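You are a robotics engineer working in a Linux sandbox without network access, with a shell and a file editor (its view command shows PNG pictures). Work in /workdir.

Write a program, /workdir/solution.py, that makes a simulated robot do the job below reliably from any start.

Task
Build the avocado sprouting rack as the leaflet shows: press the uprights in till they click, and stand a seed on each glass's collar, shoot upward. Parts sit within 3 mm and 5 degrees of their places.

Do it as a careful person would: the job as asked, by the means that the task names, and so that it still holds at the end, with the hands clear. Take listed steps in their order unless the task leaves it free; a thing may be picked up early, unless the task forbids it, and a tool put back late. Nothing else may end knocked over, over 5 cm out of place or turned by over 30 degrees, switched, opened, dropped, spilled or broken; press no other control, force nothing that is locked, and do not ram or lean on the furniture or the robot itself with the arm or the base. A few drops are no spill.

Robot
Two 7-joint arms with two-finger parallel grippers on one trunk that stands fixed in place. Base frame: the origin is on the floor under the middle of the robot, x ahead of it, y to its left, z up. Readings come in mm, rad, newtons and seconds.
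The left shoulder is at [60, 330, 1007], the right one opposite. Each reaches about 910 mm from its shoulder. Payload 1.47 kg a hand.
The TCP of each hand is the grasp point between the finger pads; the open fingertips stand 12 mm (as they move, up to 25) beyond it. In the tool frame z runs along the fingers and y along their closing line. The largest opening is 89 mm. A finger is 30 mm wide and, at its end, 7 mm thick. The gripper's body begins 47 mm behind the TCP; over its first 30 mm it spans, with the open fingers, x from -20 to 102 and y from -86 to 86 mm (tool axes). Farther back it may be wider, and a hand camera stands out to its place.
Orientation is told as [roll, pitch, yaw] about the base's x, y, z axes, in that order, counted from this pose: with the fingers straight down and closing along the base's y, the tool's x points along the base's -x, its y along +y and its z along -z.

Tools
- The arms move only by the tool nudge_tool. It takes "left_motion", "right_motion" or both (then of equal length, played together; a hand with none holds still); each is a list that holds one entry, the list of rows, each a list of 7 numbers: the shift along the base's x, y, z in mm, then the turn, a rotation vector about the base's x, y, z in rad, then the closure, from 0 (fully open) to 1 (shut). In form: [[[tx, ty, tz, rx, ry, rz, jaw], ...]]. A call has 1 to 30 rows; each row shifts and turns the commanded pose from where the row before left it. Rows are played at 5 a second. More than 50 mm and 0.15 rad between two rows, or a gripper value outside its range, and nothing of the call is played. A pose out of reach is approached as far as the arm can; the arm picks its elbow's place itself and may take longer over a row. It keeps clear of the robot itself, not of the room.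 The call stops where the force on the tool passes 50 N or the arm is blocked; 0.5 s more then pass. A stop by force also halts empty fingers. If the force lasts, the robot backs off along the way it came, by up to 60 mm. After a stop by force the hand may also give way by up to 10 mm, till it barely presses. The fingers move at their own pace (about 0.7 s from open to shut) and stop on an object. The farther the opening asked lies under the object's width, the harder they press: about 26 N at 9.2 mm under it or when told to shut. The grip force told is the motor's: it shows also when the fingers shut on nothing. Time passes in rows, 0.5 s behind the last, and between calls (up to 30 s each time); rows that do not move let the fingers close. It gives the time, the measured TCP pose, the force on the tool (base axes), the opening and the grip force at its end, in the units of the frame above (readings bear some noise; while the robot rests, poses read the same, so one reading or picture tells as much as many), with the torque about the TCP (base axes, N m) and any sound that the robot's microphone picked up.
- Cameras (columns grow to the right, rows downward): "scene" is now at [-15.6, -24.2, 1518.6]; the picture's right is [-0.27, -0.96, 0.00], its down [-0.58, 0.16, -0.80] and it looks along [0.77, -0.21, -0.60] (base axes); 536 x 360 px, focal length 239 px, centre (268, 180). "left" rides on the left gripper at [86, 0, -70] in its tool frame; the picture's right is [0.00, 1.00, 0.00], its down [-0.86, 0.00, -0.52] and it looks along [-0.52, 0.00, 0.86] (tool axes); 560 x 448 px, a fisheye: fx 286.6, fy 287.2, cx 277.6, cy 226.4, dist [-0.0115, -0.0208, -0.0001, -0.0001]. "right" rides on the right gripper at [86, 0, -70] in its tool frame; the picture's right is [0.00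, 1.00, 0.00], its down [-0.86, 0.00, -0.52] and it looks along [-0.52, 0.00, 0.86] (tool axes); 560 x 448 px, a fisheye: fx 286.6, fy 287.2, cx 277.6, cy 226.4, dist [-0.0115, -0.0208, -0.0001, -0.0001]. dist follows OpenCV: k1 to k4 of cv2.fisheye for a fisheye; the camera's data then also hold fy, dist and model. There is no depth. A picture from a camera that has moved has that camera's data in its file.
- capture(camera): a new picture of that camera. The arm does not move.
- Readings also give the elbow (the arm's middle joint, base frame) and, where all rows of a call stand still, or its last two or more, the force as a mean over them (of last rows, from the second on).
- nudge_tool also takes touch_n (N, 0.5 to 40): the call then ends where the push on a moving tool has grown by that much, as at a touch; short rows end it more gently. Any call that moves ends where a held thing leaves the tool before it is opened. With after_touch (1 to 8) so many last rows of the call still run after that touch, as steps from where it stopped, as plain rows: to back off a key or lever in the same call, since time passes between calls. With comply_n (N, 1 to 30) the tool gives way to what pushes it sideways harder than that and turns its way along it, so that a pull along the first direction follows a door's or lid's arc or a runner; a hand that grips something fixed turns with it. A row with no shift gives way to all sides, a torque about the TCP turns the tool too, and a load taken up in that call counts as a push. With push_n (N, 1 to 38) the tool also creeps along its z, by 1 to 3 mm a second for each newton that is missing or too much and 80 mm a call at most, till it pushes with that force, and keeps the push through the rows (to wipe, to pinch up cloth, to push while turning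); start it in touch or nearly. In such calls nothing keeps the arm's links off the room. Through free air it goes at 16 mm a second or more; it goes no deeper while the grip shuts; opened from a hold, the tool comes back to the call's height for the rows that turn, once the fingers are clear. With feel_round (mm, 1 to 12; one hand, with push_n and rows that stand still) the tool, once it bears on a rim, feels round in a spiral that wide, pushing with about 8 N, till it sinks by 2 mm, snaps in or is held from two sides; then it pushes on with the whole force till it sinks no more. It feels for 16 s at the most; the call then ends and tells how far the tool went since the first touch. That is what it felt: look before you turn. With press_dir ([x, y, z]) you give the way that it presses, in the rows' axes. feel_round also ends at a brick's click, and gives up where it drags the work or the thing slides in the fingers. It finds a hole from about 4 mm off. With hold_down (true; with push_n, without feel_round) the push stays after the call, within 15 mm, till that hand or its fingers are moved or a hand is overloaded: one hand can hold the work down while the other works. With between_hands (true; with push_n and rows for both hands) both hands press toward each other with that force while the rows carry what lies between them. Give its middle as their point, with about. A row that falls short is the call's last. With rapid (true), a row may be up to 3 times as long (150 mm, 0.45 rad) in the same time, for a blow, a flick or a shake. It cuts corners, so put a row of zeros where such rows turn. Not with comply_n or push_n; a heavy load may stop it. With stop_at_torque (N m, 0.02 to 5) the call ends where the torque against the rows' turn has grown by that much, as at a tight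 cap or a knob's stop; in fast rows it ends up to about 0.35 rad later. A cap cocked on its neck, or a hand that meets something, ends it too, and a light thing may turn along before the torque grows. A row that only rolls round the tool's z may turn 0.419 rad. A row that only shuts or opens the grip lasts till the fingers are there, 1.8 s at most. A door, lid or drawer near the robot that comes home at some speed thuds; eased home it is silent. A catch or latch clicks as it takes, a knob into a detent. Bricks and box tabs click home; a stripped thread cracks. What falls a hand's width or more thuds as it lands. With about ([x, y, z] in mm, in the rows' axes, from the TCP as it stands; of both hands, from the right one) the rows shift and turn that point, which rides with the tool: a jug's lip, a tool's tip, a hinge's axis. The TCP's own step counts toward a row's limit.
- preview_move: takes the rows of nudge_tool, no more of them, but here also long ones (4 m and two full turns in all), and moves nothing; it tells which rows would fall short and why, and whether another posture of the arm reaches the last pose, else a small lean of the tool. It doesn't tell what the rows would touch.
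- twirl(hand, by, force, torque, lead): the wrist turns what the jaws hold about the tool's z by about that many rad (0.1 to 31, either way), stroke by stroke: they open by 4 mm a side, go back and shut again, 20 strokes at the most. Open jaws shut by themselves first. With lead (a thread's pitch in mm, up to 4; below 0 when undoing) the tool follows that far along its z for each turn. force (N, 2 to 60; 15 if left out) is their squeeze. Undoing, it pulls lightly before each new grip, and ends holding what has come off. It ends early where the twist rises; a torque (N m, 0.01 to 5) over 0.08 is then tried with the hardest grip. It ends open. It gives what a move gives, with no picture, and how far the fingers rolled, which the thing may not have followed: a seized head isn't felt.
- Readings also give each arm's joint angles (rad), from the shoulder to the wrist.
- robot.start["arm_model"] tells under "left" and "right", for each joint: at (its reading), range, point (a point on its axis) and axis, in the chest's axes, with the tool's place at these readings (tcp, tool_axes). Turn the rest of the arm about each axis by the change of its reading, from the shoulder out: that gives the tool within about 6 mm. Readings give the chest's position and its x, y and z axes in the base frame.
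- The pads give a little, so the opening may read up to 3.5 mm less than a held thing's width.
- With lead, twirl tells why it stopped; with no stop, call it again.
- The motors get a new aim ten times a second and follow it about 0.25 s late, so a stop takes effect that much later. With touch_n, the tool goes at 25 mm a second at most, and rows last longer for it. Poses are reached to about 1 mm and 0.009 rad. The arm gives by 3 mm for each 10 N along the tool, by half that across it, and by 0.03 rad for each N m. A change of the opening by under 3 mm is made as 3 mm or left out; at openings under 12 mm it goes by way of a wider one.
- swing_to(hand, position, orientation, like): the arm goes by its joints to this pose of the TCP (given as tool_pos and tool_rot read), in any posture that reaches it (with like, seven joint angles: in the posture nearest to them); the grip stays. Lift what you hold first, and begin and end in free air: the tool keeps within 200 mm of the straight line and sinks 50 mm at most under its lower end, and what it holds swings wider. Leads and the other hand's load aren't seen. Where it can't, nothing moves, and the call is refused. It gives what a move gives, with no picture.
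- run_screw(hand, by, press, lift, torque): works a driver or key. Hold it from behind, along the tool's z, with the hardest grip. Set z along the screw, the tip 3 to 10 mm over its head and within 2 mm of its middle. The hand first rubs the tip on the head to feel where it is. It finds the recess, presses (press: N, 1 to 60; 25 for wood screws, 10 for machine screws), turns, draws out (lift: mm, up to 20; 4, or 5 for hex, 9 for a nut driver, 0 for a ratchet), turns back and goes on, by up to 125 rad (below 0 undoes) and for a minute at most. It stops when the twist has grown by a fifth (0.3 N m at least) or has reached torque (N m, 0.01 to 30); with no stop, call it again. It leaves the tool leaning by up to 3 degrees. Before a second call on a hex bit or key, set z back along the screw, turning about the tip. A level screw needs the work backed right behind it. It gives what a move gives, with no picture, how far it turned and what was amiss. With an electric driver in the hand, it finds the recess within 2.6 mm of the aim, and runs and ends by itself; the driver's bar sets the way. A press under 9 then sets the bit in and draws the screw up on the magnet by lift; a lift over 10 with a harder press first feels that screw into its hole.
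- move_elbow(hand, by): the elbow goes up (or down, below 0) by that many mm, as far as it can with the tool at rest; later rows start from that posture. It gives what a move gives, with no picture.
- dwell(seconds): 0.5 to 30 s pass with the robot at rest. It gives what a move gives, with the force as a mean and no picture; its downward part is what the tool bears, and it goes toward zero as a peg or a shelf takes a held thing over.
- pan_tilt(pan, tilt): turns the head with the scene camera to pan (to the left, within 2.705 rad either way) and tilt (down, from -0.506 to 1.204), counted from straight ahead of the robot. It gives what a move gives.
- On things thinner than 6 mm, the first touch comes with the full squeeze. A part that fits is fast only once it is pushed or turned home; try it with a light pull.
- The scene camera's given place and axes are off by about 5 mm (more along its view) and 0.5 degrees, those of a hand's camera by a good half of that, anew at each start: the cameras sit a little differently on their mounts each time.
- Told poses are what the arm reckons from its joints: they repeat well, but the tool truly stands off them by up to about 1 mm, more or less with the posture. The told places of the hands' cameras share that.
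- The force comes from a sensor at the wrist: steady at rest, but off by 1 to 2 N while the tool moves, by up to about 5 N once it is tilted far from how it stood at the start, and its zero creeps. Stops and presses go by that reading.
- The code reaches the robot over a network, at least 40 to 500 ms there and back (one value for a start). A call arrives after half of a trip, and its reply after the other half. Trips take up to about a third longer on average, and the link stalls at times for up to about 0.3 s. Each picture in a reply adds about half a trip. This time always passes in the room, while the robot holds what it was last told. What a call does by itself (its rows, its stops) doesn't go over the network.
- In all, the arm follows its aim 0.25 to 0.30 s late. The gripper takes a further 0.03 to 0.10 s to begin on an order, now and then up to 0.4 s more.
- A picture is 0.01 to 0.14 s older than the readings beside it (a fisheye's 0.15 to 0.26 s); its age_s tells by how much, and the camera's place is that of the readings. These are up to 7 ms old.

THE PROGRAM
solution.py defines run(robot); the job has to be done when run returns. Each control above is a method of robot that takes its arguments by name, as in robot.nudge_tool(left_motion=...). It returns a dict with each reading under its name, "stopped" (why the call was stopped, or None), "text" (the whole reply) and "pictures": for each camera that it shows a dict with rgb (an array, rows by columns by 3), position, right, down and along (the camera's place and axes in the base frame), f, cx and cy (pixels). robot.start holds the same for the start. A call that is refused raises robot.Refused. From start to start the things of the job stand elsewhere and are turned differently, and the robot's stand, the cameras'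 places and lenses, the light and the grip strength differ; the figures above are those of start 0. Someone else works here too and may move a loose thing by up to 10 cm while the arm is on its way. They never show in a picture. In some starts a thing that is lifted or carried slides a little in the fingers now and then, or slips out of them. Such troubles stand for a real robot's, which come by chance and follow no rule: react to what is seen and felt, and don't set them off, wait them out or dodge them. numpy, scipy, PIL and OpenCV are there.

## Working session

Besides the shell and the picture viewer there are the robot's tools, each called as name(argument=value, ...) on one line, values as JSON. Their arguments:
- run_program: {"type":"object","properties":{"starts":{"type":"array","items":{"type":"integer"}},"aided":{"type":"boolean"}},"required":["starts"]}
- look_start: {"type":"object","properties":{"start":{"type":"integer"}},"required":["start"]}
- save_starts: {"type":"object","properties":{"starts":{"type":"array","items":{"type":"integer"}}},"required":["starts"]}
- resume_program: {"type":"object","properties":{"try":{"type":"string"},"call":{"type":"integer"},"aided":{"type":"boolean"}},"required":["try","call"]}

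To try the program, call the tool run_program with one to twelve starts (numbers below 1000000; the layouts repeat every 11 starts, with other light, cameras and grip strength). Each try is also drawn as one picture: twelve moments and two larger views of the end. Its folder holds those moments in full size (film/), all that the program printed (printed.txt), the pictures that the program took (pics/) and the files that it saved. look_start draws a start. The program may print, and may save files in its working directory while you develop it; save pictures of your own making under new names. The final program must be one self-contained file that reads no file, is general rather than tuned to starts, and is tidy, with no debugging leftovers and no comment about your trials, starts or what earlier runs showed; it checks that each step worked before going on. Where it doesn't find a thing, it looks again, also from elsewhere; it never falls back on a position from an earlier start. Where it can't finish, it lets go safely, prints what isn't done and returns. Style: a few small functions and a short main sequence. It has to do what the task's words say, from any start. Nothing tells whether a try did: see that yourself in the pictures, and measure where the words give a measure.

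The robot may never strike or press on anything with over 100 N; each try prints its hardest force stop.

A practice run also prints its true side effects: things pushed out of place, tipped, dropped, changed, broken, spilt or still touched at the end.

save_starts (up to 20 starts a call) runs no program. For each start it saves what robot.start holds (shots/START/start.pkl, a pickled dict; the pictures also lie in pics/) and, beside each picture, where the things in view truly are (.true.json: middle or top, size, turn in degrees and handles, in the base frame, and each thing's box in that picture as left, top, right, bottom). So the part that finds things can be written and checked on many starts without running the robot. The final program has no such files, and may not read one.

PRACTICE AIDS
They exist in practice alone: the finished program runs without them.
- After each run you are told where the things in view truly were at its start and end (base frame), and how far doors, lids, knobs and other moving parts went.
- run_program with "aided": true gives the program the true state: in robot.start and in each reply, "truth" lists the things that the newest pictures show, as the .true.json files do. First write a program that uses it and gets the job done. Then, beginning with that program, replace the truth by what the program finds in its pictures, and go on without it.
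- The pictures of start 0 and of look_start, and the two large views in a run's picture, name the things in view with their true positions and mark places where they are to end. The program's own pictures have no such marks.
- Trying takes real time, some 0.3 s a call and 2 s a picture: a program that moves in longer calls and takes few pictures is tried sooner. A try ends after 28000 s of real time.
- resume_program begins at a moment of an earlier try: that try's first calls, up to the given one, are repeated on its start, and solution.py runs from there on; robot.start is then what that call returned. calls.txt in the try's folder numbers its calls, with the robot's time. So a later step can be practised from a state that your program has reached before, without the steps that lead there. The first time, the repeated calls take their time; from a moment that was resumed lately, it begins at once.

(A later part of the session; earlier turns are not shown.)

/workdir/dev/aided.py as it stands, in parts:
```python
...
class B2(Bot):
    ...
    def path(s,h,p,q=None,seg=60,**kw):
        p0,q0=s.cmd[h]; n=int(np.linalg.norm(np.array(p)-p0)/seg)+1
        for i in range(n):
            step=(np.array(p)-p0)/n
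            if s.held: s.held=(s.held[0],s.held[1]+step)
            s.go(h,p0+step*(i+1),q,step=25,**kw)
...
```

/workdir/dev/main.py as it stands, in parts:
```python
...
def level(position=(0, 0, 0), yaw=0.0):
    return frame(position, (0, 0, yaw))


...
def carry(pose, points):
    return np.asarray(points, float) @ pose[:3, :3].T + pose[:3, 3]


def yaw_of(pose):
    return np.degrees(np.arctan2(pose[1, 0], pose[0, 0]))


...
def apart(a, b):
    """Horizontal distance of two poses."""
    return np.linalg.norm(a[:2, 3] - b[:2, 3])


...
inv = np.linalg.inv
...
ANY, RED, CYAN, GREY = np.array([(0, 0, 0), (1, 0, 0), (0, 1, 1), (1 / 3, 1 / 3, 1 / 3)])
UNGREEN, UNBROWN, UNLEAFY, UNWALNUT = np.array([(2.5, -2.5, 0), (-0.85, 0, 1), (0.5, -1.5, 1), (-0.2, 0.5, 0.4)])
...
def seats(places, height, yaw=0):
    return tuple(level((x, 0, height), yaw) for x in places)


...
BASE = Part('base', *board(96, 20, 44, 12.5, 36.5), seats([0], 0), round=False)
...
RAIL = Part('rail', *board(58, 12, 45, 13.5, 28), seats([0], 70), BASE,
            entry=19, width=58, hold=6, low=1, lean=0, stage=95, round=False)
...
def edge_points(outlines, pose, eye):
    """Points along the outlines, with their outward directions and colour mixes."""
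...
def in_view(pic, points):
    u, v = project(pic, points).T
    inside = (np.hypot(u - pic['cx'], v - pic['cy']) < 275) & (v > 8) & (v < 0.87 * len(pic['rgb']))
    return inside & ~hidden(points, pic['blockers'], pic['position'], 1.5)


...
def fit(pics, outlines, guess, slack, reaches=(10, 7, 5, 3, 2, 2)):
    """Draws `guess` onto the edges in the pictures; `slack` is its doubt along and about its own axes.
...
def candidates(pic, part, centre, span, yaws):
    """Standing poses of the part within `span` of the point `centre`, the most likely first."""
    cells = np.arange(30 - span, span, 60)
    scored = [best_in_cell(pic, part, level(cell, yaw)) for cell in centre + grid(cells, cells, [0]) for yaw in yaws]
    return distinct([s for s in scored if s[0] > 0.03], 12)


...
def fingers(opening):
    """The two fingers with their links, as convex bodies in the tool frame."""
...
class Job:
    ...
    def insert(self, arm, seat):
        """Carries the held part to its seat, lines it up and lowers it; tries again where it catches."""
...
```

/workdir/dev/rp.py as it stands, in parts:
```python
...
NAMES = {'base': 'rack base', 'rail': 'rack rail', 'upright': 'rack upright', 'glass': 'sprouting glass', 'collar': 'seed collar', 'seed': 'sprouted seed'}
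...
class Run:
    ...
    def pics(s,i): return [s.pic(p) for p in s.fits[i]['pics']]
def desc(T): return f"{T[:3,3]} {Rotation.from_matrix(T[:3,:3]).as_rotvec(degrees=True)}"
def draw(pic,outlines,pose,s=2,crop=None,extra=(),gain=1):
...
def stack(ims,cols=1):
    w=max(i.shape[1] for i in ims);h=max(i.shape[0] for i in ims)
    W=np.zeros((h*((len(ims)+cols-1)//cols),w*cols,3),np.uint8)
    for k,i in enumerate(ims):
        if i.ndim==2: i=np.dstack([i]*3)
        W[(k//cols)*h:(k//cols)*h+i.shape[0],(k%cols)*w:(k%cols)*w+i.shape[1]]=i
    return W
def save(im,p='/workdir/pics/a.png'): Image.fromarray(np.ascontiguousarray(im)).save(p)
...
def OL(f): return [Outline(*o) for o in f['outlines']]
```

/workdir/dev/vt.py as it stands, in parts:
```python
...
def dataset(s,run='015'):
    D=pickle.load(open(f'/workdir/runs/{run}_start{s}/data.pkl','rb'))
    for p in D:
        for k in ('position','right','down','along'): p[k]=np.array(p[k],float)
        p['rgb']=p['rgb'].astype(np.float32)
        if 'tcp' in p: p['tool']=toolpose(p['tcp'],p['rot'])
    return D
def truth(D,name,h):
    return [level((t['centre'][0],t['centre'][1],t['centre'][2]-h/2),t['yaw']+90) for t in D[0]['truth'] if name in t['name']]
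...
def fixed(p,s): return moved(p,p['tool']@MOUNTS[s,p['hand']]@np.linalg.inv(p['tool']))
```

```bash
cd /workdir; cat > /tmp/a.py <<'E'
import sys; sys.path.insert(0,'/workdir/dev')
from rp import *
R=Run('019_start5')
ims=[]
i=[i for i,f in enumerate(R.fits) if f['who']=='measure' and f['part']=='rail'][0]
j=[i for i,f in enumerate(R.fits) if f['who']=='check_seated' and f['part']=='rail'][0]
for k in (i,j,51,95):
    f=R.fits[k]; p=R.pics(k)[0]; print(k,f['who'],f['result'][1])
    ims+= [draw(p,OL(f),f['result'][0],2,(40,0,520,400))]
save(stack(ims,2))
for r in ('018_start1','019_start2','019_start3','019_start4','019_start5'):
    R=Run(r); print(r,[round(float(f['result'][1]),2) for f in R.fits if f['who']=='sight_rack' and f['part'] in('glass',)], [round(float(f['result'][1]),2) for f in R.fits if f['who']=='sight_rack' and f['part'] in('rail','upright')],[round(float(f['result'][1]),2) for f in R.fits if f['who']=='measure' and f['part'] in('rail',)])
E
python3 /tmp/a.py
```

```text
44 measure 0.3443096797317733
48 check_seated 0.46398198844516747
51 sight_rack 0.6798264115485126
95 sight_rack 0.5429899221143376
018_start1 [0.83, 0.87, 0.61, 0.67, 0.77, 0.87, 0.9, 0.87, 0.9, 0.9, 0.88, 0.91, 0.91, 0.89, 0.89] [0.96, 0.93, 0.95, 0.92, 0.99, 0.95, 0.94] [0.56, 0.56, 0.27, 0.56]
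019_start2 [0.9, 0.87, 0.83, 0.87] [0.99, 0.89, 0.98, 0.97, 0.98, 0.96, 0.98, 0.96, 0.91] [0.63, 0.63, 0.63, 0.63]
019_start3 [0.84, 0.83, 0.83, 0.85] [0.97, 0.92, 0.98, 0.94, 0.98, 0.94, 0.98, 0.95, 0.94] [0.61, 0.61, 0.61, 0.62]
019_start4 [0.85, 0.83, 0.82, 0.86] [0.95, 0.92, 0.95, 0.91, 0.95, 0.93, 0.97, 0.93, 0.89] [0.53, 0.53, 0.53, 0.53]
019_start5 [0.68, 0.68, 0.64, 0.65, 0.58, 0.58, 0.57, 0.54, 0.58, 0.57, 0.56, 0.57, 0.57] [0.98, 0.85, 0.98, 0.85, 0.97, 0.86, 0.94, 0.84, 0.98, 0.9, 0.9] [0.34, 0.34, 0.34, 0.34]
```

View /workdir/pics/a.png

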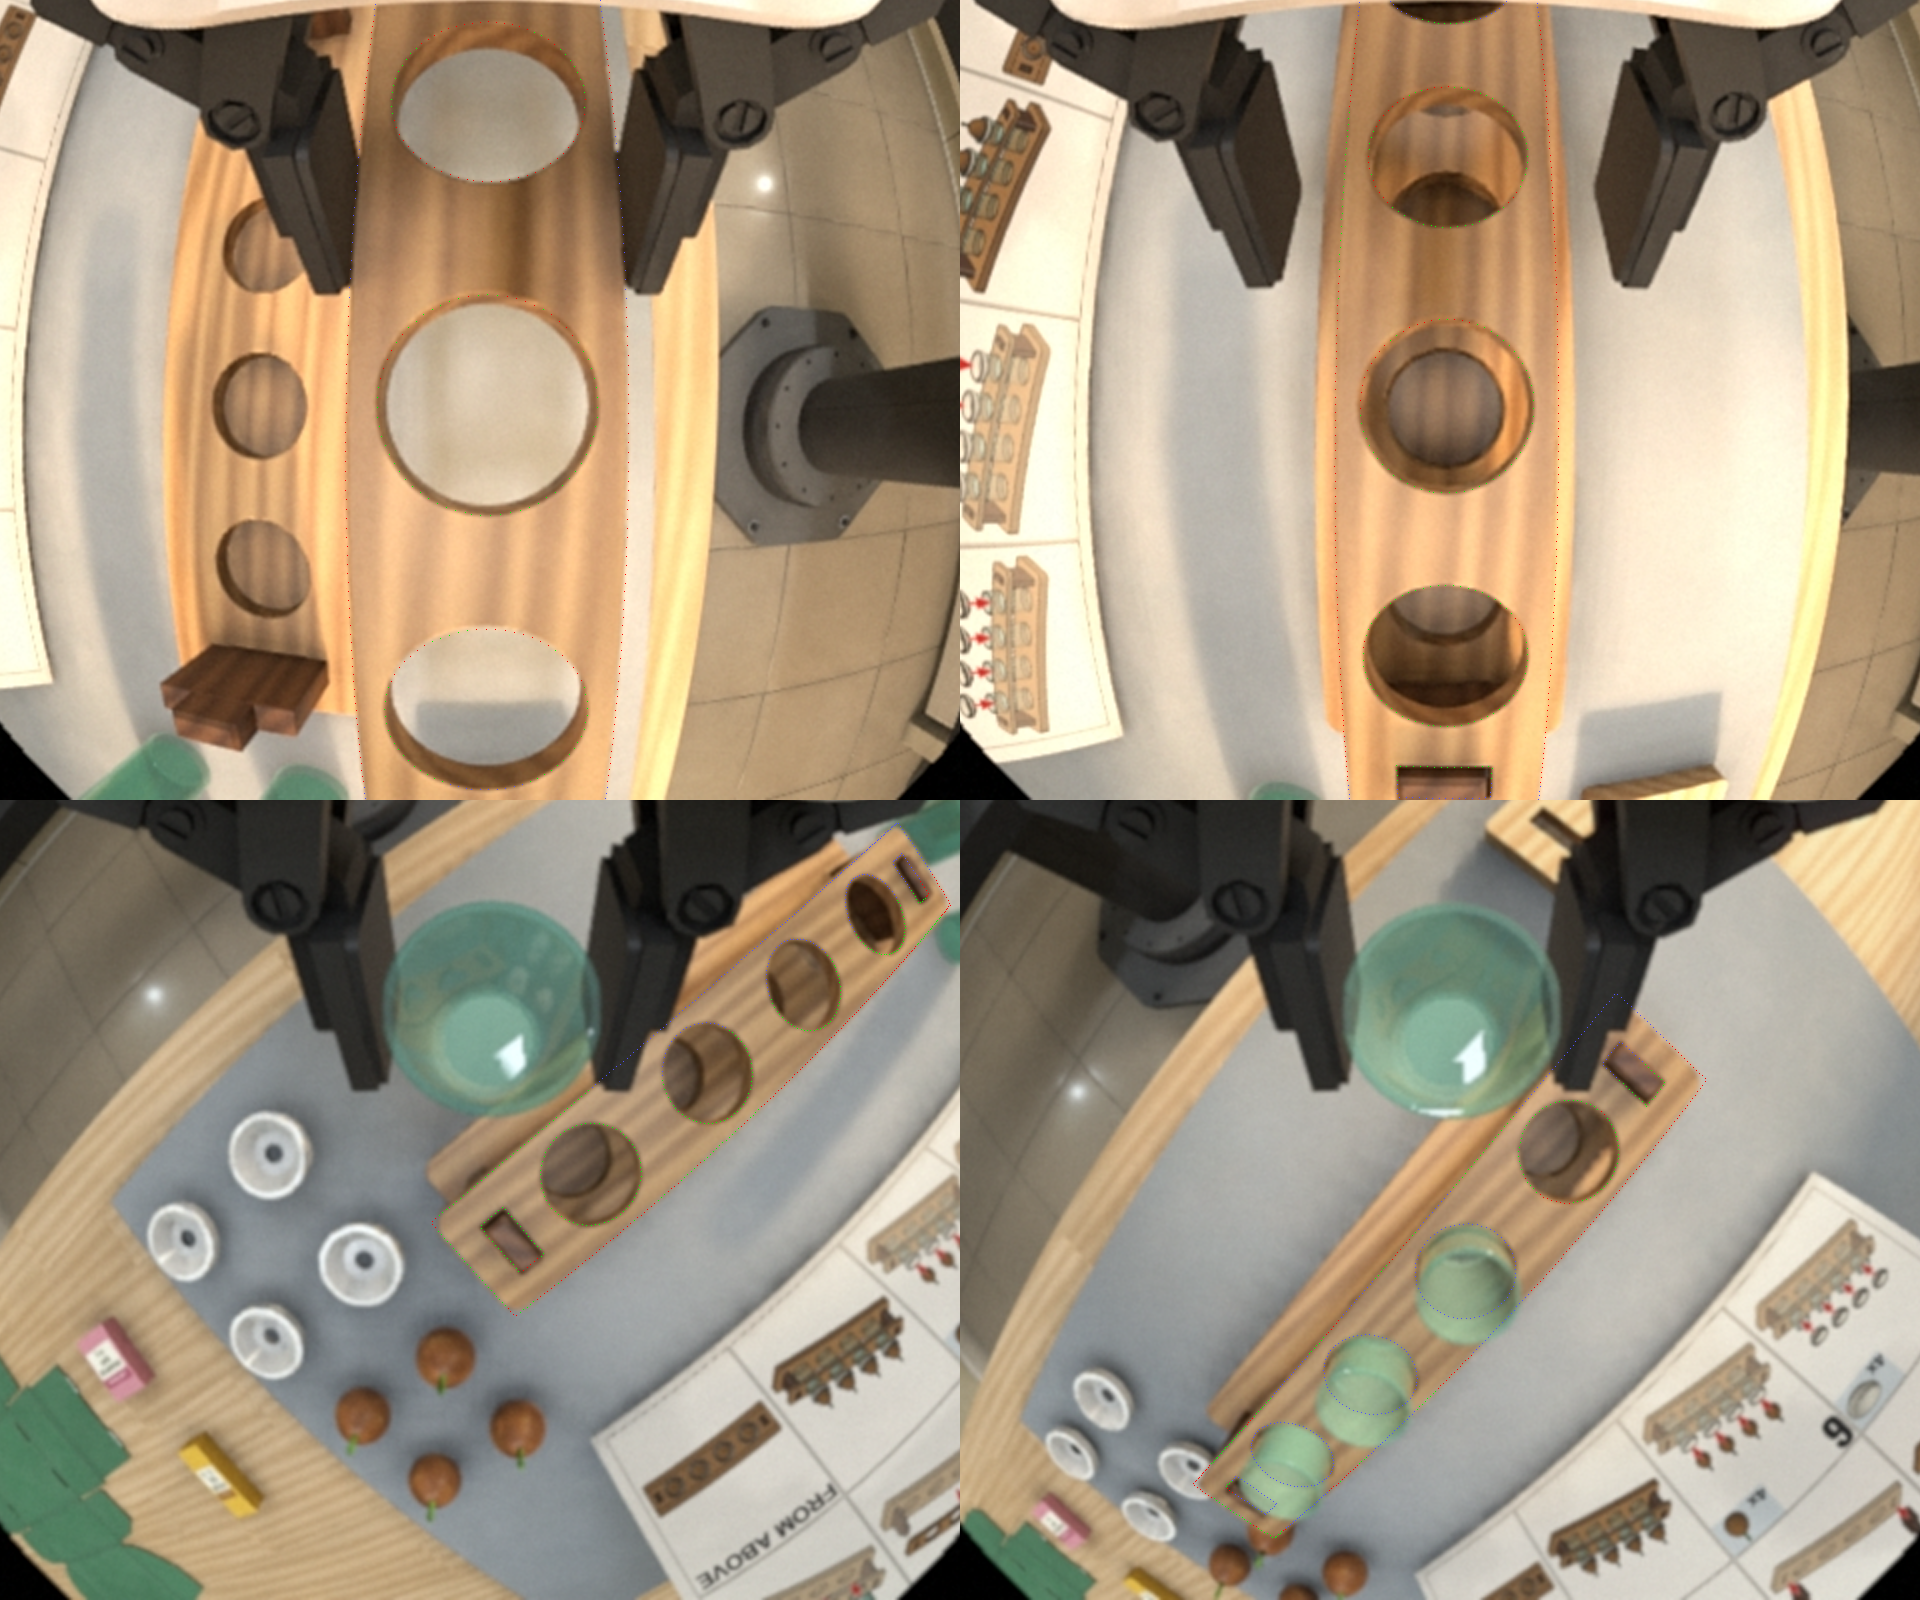

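```bash
cd /workdir; cat /tmp/srch.py; cat dev/vt.py | head -40
```

```text
import sys; sys.path.insert(0,'/workdir/dev')
import vt,time
from rp import *
H={'rail':12,'upright':81,'glass':104,'collar':19,'seed':62}
for s in range(11,21):
    D=vt.dataset(s); base=vt.truth(D,'rack base',20)[0]; base=level(base[:3,3],(yaw_of(base)+90)%180-90+90)
    out=[]
    for p in D:
        if p.get('tag')!='survey': continue
        q={**vt.fixed(p,s),'blockers':[carry(p['tool'],b) for b in fingers(p['width'])]}
        for part in STEPS:
            if part is not UPRIGHT or p["hand"]=="right": continue
            T=vt.truth(D,NAMES[part.name],H[part.name])
            yaws=[0] if part.round else yaw_of(base@part.seats[0])+np.arange(-24,25,3 if part is RAIL else 8)
            centre=np.r_[q['position'][:2],754+part.rest]; F=[]
            for g in candidates(q,part,centre,210,yaws)[:12]:
                pose,share=fit([q],part.outlines,g,(8,8,.03,.2,.2,.01 if part.round else 5))
                sh=in_view(q,edge_points(part.outlines,pose,q['position'])[0]).mean()
                F.append((share*min(1,sh/.6),pose,min(apart(pose,t) for t in T),int(np.argmin([apart(pose,t) for t in T]))))
            good=[max([f[0] for f in F if f[2]<4 and f[3]==k],default=0) for k in range(len(T))]
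            bad=max([f[0] for f in F if f[2]>part.radius],default=0)
            err=max([f[2] for f in F if f[2]<part.radius and f[0]>.6],default=0)
            if part is UPRIGHT: out.append(str(max([f for f in F if f[2]>part.radius],key=lambda f:f[0])[1][:2,3]-T[0][:2,3]))
            out.append(f"{part.name} {min(good):.2f}/{bad:.2f}/{err:.1f}")
    print(s,*out)
import sys; sys.path.insert(0,'/workdir/dev')
from vision import *
import json
from PIL import Image
np.set_printoptions(suppress=True,linewidth=200,precision=2)
def load(path):
    path=path.replace('.png','').replace('.json','')
    c=json.load(open(path+'.json'))
    for k in ('position','right','down','along'): c[k]=np.array(c[k],float)
    c['rgb']=np.array(Image.open(path+'.png').convert('RGB')).astype(np.float32)
    return c
def desc(T): return f"{np.round(T[:3,3],1)} {np.round(np.degrees(Rotation.from_matrix(T[:3,:3]).as_rotvec()),2)}"
def overlay(pic,items,s=2,crop=None):
    im=cv2.resize(np.clip(pic['rgb'],0,255).astype(np.uint8),None,fx=s,fy=s,interpolation=cv2.INTER_CUBIC)
    for x,e,peak in items:
        for a,b,p in zip(project(pic,x),project(pic,e),peak):
            good=np.linalg.norm(a-b)<1 and p>0.02
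            cv2.circle(im,tuple(np.round((a+0.5)*s-0.5).astype(int)),1 if s>1 else 0,(0,255,0) if good else (255,0,0),-1)
    if crop is not None: im=im[crop[1]*s:crop[3]*s,crop[0]*s:crop[2]*s]
    return im[::-1,::-1]
def stack(ims,cols=1):
    w=max(i.shape[1] for i in ims);h=max(i.shape[0] for i in ims)
    W=np.zeros((h*((len(ims)+cols-1)//cols),w*cols,3),np.uint8)
    for k,i in enumerate(ims):
        if i.ndim==2: i=np.dstack([i]*3)
        W[(k//cols)*h:(k//cols)*h+i.shape[0],(k%cols)*w:(k%cols)*w+i.shape[1]]=i
    return W
def save(im,p='/workdir/pics/a.png'): Image.fromarray(np.ascontiguousarray(im)).save(p)
import pickle
from scipy.optimize import least_squares
def toolpose(p,rot):
    T=np.eye(4); T[:3,:3]=Rotation.from_euler('xyz',rot).as_matrix()@np.diag([-1.,1,-1]); T[:3,3]=p; return T
def dataset(s,run='015'):
    D=pickle.load(open(f'/workdir/runs/{run}_start{s}/data.pkl','rb'))
    for p in D:
        for k in ('position','right','down','along'): p[k]=np.array(p[k],float)
        p['rgb']=p['rgb'].astype(np.float32)
        if 'tcp' in p: p['tool']=toolpose(p['tcp'],p['rot'])
    return D
def truth(D,name,h):
```

```bash
cd /workdir; cat > /tmp/a.py <<'E'
import sys; sys.path.insert(0,'/workdir/dev')
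from rp import *
sets={}
for r in ('018_start1','019_start2','019_start3','019_start4','019_start5'):
    R=Run(r); seen=set()
    for i,f in enumerate(R.fits):
        if len(f['outlines'])==7 and (f['who'],f['pics'][0]['call']) not in seen:
            seen.add((f['who'],f['pics'][0]['call']))
            sets.setdefault((f['who'],f['part']),[]).append((f,R.pics(i)))
V={'old':(-RED,RED),'unbrown':(UNBROWN,RED),'mix':(np.array((-1,0,0.7)),RED),'any':(ANY,RED),'anyany':(ANY,ANY)}
for k,S in sets.items():
    for n,(a,b) in V.items():
        sh=[];dv=[]
        for f,pics in S:
            ol=[o._replace(rise=a if j==0 else b) for j,o in enumerate(OL(f))]
            P,s=fit(pics,ol,f['guess'],f['slack'],*f['args']); sh.append(s); dv.append((inv(f['result'][0])@P)[:3,3])
        dv=np.array(dv); print(k,len(S),n,np.round([np.min(sh),np.mean(sh)],2).tolist(),'shift mean',np.round(dv.mean(0),2).tolist(),'max',np.abs(dv).max(0))
E
python3 /tmp/a.py
```

```text
('sight_rack', 'upright') 40 old [0.84, 0.94] shift mean [0.0, -0.0, 0.0] max [0. 0. 0.]
('sight_rack', 'upright') 40 unbrown [0.51, 0.93] shift mean [-0.32, -0.05, 0.83] max [10.   1.4  1.8]
('sight_rack', 'upright') 40 mix [0.91, 0.98] shift mean [-0.05, 0.03, 0.32] max [0.3 0.3 0.7]
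('sight_rack', 'upright') 40 any [0.91, 0.97] shift mean [0.01, -0.02, -0.03] max [0.2 0.3 0.2]
('sight_rack', 'upright') 40 anyany [0.92, 0.97] shift mean [0.01, -0.03, -0.03] max [0.2 0.2 0.2]
('pick', 'rail') 13 old [0.05, 0.89] shift mean [0.0, -0.0, -0.0] max [0. 0. 0.]
('pick', 'rail') 13 unbrown [0.04, 0.9] shift mean [0.05, -0.19, 0.07] max [0.5 1.8 0.4]
('pick', 'rail') 13 mix [0.05, 0.9] shift mean [0.02, -0.04, 0.03] max [0.1 0.2 0.2]
('pick', 'rail') 13 any [0.07, 0.89] shift mean [-0.1, 0.31, 0.01] max [1.4 4.1 0.1]
('pick', 'rail') 13 anyany [0.07, 0.89] shift mean [-0.1, 0.36, 0.0] max [1.3 4.8 0. ]
('sight_rack', 'rail') 5 old [0.89, 0.91] shift mean [-0.0, -0.0, 0.0] max [0. 0. 0.]
('sight_rack', 'rail') 5 unbrown [0.97, 0.98] shift mean [0.0, -0.1, 0.01] max [0.  0.1 0.2]
('sight_rack', 'rail') 5 mix [0.97, 0.98] shift mean [0.01, -0.05, 0.0] max [0.  0.1 0.1]
('sight_rack', 'rail') 5 any [0.96, 0.97] shift mean [0.0, -0.09, -0.04] max [0.  0.1 0.1]
('sight_rack', 'rail') 5 anyany [0.96, 0.97] shift mean [0.01, -0.09, -0.04] max [0.  0.1 0.1]
('measure', 'rail') 5 old [0.34, 0.54] shift mean [0.0, 0.0, 0.0] max [0. 0. 0.]
('measure', 'rail') 5 unbrown [0.59, 0.67] shift mean [0.02, -0.04, -0.03] max [0.1 0.2 0.5]
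('measure', 'rail') 5 mix [0.47, 0.59] shift mean [0.01, -0.02, 0.01] max [0.1 0.1 0.2]
('measure', 'rail') 5 any [0.76, 0.79] shift mean [0.02, 0.04, -0.09] max [0.1 0.2 0.8]
('measure', 'rail') 5 anyany [0.85, 0.87] shift mean [0.02, 0.05, -0.05] max [0.1 0.2 0.7]
('check_seated', 'rail') 5 old [0.46, 0.56] shift mean [-0.0, 0.0, -0.0] max [0. 0. 0.]
('check_seated', 'rail') 5 unbrown [0.46, 0.53] shift mean [0.2, 0.03, 0.89] max [1.1 0.5 4. ]
('check_seated', 'rail') 5 mix [0.46, 0.54] shift mean [0.18, 0.05, 0.79] max [0.9 0.5 3.6]
('check_seated', 'rail') 5 any [0.7, 0.74] shift mean [-0.13, -0.02, -0.23] max [0.6 0.6 1.6]
('check_seated', 'rail') 5 anyany [0.71, 0.75] shift mean [-0.13, -0.02, -0.22] max [0.6 0.6 1.5]
('sight_rack', 'glass') 40 old [0.54, 0.77] shift mean [-0.0, 0.0, 0.0] max [0. 0. 0.]
('sight_rack', 'glass') 40 unbrown [0.51, 0.72] shift mean [-0.27, 0.08, 0.63] max [1.1 0.6 2.7]
('sight_rack', 'glass') 40 mix [0.57, 0.85] shift mean [-0.14, 0.12, 0.38] max [0.6 0.4 1.4]
('sight_rack', 'glass') 40 any [0.73, 0.9] shift mean [-0.13, -0.11, 0.24] max [0.6 0.4 1.4]
('sight_rack', 'glass') 40 anyany [0.73, 0.9] shift mean [-0.13, -0.1, 0.25] max [0.6 0.4 1.4]
```

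```bash
cd /workdir; cat > /tmp/srch2.py <<'E'
import sys; sys.path.insert(0,'/workdir/dev')
import vt,time
from rp import *
H={'rail':12,'base':20}
V={'old':(-RED,RED),'mix':(np.array((-1,0,0.7)),RED),'any':(ANY,RED),'anyany':(ANY,ANY)}
res={}
for s in range(11,21):
    D=vt.dataset(s); base=vt.truth(D,'rack base',20)[0]; base=level(base[:3,3],(yaw_of(base)+90)%180-90+90)
    if s==11: print([(p.get('tag'),p.get('hand')) for p in D])
    for p in D:
        if p.get('tag') not in('survey','scene'): continue
        scene='tool' not in p
        q={**p,'blockers':[]} if scene else {**vt.fixed(p,s),'blockers':[carry(p['tool'],b) for b in fingers(p['width'])]}
        for part in ([BASE] if scene else [RAIL]):
            T=vt.truth(D,NAMES[part.name],H[part.name])
            for n,(a,b) in V.items():
                part.outlines=[o._replace(rise=a if j==0 else b) for j,o in enumerate(part.outlines)]
                yaws=np.arange(66,115,3) if scene else yaw_of(base@part.seats[0])+np.arange(-24,25,3)
                centre=np.array([700,0,754]) if scene else np.r_[q['position'][:2],754+part.rest]; F=[]
                for g in candidates(q,part,centre,240 if scene else 210,yaws)[:12]:
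                    pose,share=fit([q],part.outlines,g,(8,8,2 if scene else .03,.2,.2,5))
                    sh=in_view(q,edge_points(part.outlines,pose,q['position'])[0]).mean()
                    F.append((share*min(1,sh/.6),pose,min(apart(pose,t) for t in T)))
                good=max([f[0] for f in F if f[2]<(15 if scene else 4)],default=0)
                bad=max([f[0] for f in F if f[2]>25],default=0)
                res.setdefault((part.name,p.get('hand'),n),[]).append((good,bad))
for k,v in res.items(): print(k,' '.join(f'{g:.2f}/{b:.2f}' for g,b in v))
E
time python3 /tmp/srch2.py
```

```text
[('scene', 'scene'), ('survey', 'left'), ('top88', 'left'), ('top45', 'left'), ('top14', 'left'), ('az', 'left'), ('slot', 'left'), ('slothigh', 'left'), ('parts', 'left'), ('survey', 'right'), ('top88', 'right'), ('top45', 'right'), ('top14', 'right'), ('az', 'right'), ('slot', 'right'), ('slothigh', 'right'), ('parts', 'right')]
('base', 'scene', 'old') 0.91/0.75 0.87/0.74 0.93/0.71 0.90/0.73 0.89/0.72 0.90/0.72 0.90/0.75 0.91/0.72 0.00/0.74 0.80/0.73
('base', 'scene', 'mix') 1.00/0.65 1.00/0.64 1.00/0.63 1.00/0.63 1.00/0.64 1.00/0.64 0.99/0.66 1.00/0.63 0.00/0.65 0.99/0.67
('base', 'scene', 'any') 0.99/0.66 0.99/0.67 0.99/0.66 0.98/0.65 0.97/0.66 0.99/0.65 0.99/0.68 0.97/0.65 0.00/0.68 0.97/0.67
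('base', 'scene', 'anyany') 0.99/0.67 0.99/0.69 0.99/0.63 0.98/0.67 0.97/0.67 0.99/0.61 0.99/0.69 0.96/0.66 0.00/0.64 0.97/0.73
('rail', 'left', 'old') 0.00/0.57 0.00/0.58 0.00/0.57 0.00/0.55 0.00/0.56 0.00/0.56 0.00/0.57 0.00/0.43 0.00/0.58 0.00/0.45
('rail', 'left', 'mix') 0.00/0.57 0.00/0.57 0.00/0.55 0.00/0.54 0.00/0.56 0.00/0.56 0.00/0.56 0.00/0.56 0.00/0.58 0.00/0.55
('rail', 'left', 'any') 0.00/0.58 0.00/0.44 0.00/0.45 0.00/0.45 0.00/0.49 0.00/0.57 0.00/0.44 0.00/0.44 0.00/0.59 0.00/0.45
('rail', 'left', 'anyany') 0.00/0.62 0.00/0.63 0.00/0.62 0.00/0.61 0.00/0.63 0.00/0.61 0.00/0.61 0.00/0.62 0.00/0.64 0.00/0.62
('rail', 'right', 'old') 0.00/0.58 0.00/0.59 0.00/0.58 0.00/0.56 0.00/0.57 0.00/0.57 0.00/0.58 0.00/0.58 0.00/0.59 0.00/0.60
('rail', 'right', 'mix') 0.00/0.57 0.00/0.57 0.00/0.58 0.00/0.56 0.00/0.57 0.00/0.57 0.00/0.57 0.00/0.58 0.00/0.59 0.00/0.58
('rail', 'right', 'any') 0.00/0.60 0.00/0.62 0.00/0.61 0.00/0.60 0.00/0.60 0.00/0.58 0.00/0.60 0.00/0.59 0.00/0.62 0.00/0.63
('rail', 'right', 'anyany') 0.00/0.62 0.00/0.63 0.00/0.64 0.00/0.65 0.00/0.63 0.00/0.62 0.00/0.63 0.00/0.62 0.00/0.64 0.00/0.65
real	4m48.909s
user	4m48.274s
sys	0m0.547s
```

```bash
cd /workdir; sed -n 40,70p dev/vt.py; cat > /tmp/a.py <<'E'
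import sys; sys.path.insert(0,'/workdir/dev')
import vt,time
from rp import *
for s in (11,19):
    D=vt.dataset(s); base=vt.truth(D,'rack base',20)[0]; print(desc(base),[desc(t) for t in vt.truth(D,'rack rail',12)])
    for p in D:
        print(p['tag'],[(t['name'],t['centre'],t['yaw']) for t in p.get('truth',[]) if t['name'] in('rack base','rack rail')])
E
python3 /tmp/a.py | cut -c1-170
```

```text
def truth(D,name,h):
    return [level((t['centre'][0],t['centre'][1],t['centre'][2]-h/2),t['yaw']+90) for t in D[0]['truth'] if name in t['name']]
def campose(p):
    T=np.eye(4); T[:3,:3]=np.c_[p['right'],p['down'],p['along']]; T[:3,3]=p['position']; return T
def moved(p,M):
    q=dict(p); q['position']=carry(M,p['position'])
    for k in ('right','down','along'): q[k]=M[:3,:3]@p[k]
    return q
def tipz(w): return -29.7+np.sqrt(54.7**2-(w/2-9)**2)
def plane(c,T,o,u,v,ur,vr,s=4,grid=10,gain=1):
    U=np.arange(ur[0],ur[1],1/s); V=np.arange(vr[0],vr[1],1/s)
    P=carry(T,np.array(o,float)+U[None,:,None]*np.array(u,float)+V[:,None,None]*np.array(v,float))
    im=np.clip(255*(colours(c,P)/255)**(1/gain),0,255).astype(np.uint8)
    if grid:
        for a in range(int(np.ceil(ur[0]/grid))*grid,int(ur[1]),grid):
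            x=int(round((a-ur[0])*s)); im[::4,min(x,im.shape[1]-1)]=(255,0,0) if a==0 else (0,255,255)
            if a%(2*grid)==0: cv2.putText(im,str(a),(x+1,10),0,0.35,(255,255,0),1)
        for a in range(int(np.ceil(vr[0]/grid))*grid,int(vr[1]),grid):
            y=int(round((a-vr[0])*s)); im[min(y,im.shape[0]-1),::4]=(255,0,0) if a==0 else (0,255,255)
            if a%(2*grid)==0: cv2.putText(im,str(a),(1,y-1),0,0.35,(255,255,0),1)
    return im
MOUNTS=pickle.load(open('/workdir/dev/mounts.pkl','rb'))
def fixed(p,s): return moved(p,p['tool']@MOUNTS[s,p['hand']]@np.linalg.inv(p['tool']))
[702. -64. 754.] [0. 0. 0.] ['[592. -65. 754.] [0. 0. 0.]']
scene [('rack base', [702.0, -64.0, 764.0], -90.0), ('rack rail', [592.0, -65.0, 760.0], -90.0)]
survey [('rack base', [702.0, -64.0, 764.0], -90.0), ('rack rail', [592.0, -65.0, 760.0], -90.0)]
top88 [('rack base', [702.0, -64.0, 764.0], -90.0), ('rack rail', [592.0, -65.0, 760.0], -90.0)]
top45 [('rack base', [702.0, -64.0, 764.0], -90.0), ('rack rail', [592.0, -65.0, 760.0], -90.0)]
top14 [('rack base', [702.0, -64.0, 764.0], -90.0), ('rack rail', [592.0, -65.0, 760.0], -90.0)]
az [('rack base', [702.0, -64.0, 764.0], -90.0), ('rack rail', [592.0, -65.0, 760.0], -90.0)]
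slot [('rack base', [702.0, -64.0, 764.0], -90.0), ('rack rail', [592.0, -65.0, 760.0], -90.0)]
slothigh [('rack base', [702.0, -64.0, 764.0], -90.0), ('rack rail', [592.0, -65.0, 760.0], -90.0)]
parts [('rack base', [702.0, -64.0, 764.0], -90.0), ('rack rail', [592.0, -65.0, 760.0], -90.0)]
survey [('rack base', [702.0, -64.0, 764.0], -90.0), ('rack rail', [592.0, -65.0, 760.0], -90.0)]
top88 [('rack base', [702.0, -64.0, 764.0], -90.0), ('rack rail', [592.0, -65.0, 760.0], -90.0)]
top45 [('rack base', [702.0, -64.0, 764.0], -90.0), ('rack rail', [592.0, -65.0, 760.0], -90.0)]
top14 [('rack base', [702.0, -64.0, 764.0], -90.0), ('rack rail', [592.0, -65.0, 760.0], -90.0)]
az [('rack base', [702.0, -64.0, 764.0], -90.0), ('rack rail', [592.0, -65.0, 760.0], -90.0)]
slot [('rack base', [702.0, -64.0, 764.0], -90.0), ('rack rail', [592.0, -65.0, 760.0], -90.0)]
slothigh [('rack base', [702.0, -64.0, 764.0], -90.0), ('rack rail', [592.0, -65.0, 760.0], -90.0)]
parts [('rack base', [702.0, -64.0, 764.0], -90.0), ('rack rail', [592.0, -65.0, 760.0], -90.0)]
[699. -30. 754.] [0. 0. 0.] ['[589. -30. 754.] [0. 0. 0.]']
scene [('rack base', [699.0, -30.0, 764.0], -90.0), ('rack rail', [589.0, -30.0, 760.0], -90.0)]
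survey [('rack base', [699.0, -30.0, 764.0], -90.0), ('rack rail', [589.0, -30.0, 760.0], -90.0)]
top88 [('rack base', [699.0, -30.0, 764.0], -90.0), ('rack rail', [589.0, -30.0, 760.0], -90.0)]
top45 [('rack base', [699.0, -30.0, 764.0], -90.0), ('rack rail', [589.0, -30.0, 760.0], -90.0)]
top14 [('rack base', [699.0, -30.0, 764.0], -90.0), ('rack rail', [589.0, -30.0, 760.0], -90.0)]
az [('rack base', [699.0, -30.0, 764.0], -90.0), ('rack rail', [589.0, -30.0, 760.0], -90.0)]
slot [('rack base', [699.0, -30.0, 764.0], -90.0), ('rack rail', [589.0, -30.0, 760.0], -90.0)]
slothigh [('rack base', [699.0, -30.0, 764.0], -90.0), ('rack rail', [589.0, -30.0, 760.0], -90.0)]
parts [('rack base', [699.0, -30.0, 764.0], -90.0), ('rack rail', [589.0, -30.0, 760.0], -90.0)]
survey [('rack base', [699.0, -30.0, 764.0], -90.0), ('rack rail', [589.0, -30.0, 760.0], -90.0)]
top88 [('rack base', [699.0, -30.0, 764.0], -90.0), ('rack rail', [589.0, -30.0, 760.0], -90.0)]
top45 [('rack base', [699.0, -30.0, 764.0], -90.0), ('rack rail', [589.0, -30.0, 760.0], -90.0)]
top14 [('rack base', [699.0, -30.0, 764.0], -90.0), ('rack rail', [589.0, -30.0, 760.0], -90.0)]
az [('rack base', [699.0, -30.0, 764.0], -90.0), ('rack rail', [589.0, -30.0, 760.0], -90.0)]
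slot [('rack base', [699.0, -30.0, 764.0], -90.0), ('rack rail', [589.0, -30.0, 760.0], -90.0)]
slothigh [('rack base', [699.0, -30.0, 764.0], -90.0), ('rack rail', [589.0, -30.0, 760.0], -90.0)]
parts [('rack base', [699.0, -30.0, 764.0], -90.0), ('rack rail', [589.0, -30.0, 760.0], -90.0)]
```

```bash
cd /workdir; cat > /tmp/a.py <<'E'
import sys; sys.path.insert(0,'/workdir/dev')
import vt,time
from rp import *
D=vt.dataset(19); T=vt.truth(D,'rack base',20)[0]@level(yaw=90)
q={**D[0],'blockers':[]}
t0=time.time()
C=candidates(q,BASE,np.array([700,0,754]),240,np.arange(66,115,3))[:12]; print(time.time()-t0)
for g in C:
    pose,share=fit([q],BASE.outlines,g,(8,8,2,.2,.2,5)); print(desc(g),desc(pose),round(share,2))
pose,share=fit([q],BASE.outlines,T,(8,8,2,.2,.2,5)); print('true',desc(T),desc(pose),share)
save(draw(q,BASE.outlines,pose,3)[::-1,::-1])
E
python3 /tmp/a.py
```

```text
2.1334519386291504
[685. -15. 754.] [ 0.  0. 90.] [687.7 -16.6 750.2] [-0.  -0.1 90.2] 0.91
[571. -15. 754.] [ 0.  0. 90.] [576.4 -17.2 749.6] [ 0.   0.  90.1] 0.74
[685. -81. 754.] [ 0.  0. 90.] [684.  -86.6 754.3] [-0.  -0.  90.2] 0.6
[571.  51. 754.] [ 0.  0. 90.] [573.3  51.  753.2] [ 0.   0.  89.9] 0.54
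[685.  57. 754.] [ 0.  0. 90.] [683.9  52.6 753.9] [-0.  -0.  90.2] 0.57
[553. -93. 754.] [ 0.  0. 90.] [566.  -88.2 754.8] [-0.  0. 86.] 0.42
[553. 111. 754.] [ 0.  0. 90.] [550.  117.4 753.8] [ -0.    0.  103.4] 0.3
[487.   3. 754.] [ 0.  0. 90.] [484.5   0.1 753.1] [ 0.   0.1 90. ] 0.5
[685. 123. 754.] [ 0.  0. 90.] [683.3 120.5 753.3] [-0.   0.  90.7] 0.5
[619. -21. 754.] [ 0.  0. 90.] [584.  -17.3 748.1] [ 0.   0.  93.3] 0.48
[619. -63. 754.] [ 0.  0. 90.] [619.  -59.6 754.1] [ 0.   0.  90.4] 0.45
[487. -15. 754.] [ 0.  0. 90.] [484.6 -24.7 753. ] [ 0.   0.1 90.1] 0.51
true [699. -30. 754.] [ 0.  0. 90.] [688.2 -16.6 749.7] [-0.  -0.1 90.2] 0.9114636802816904
```

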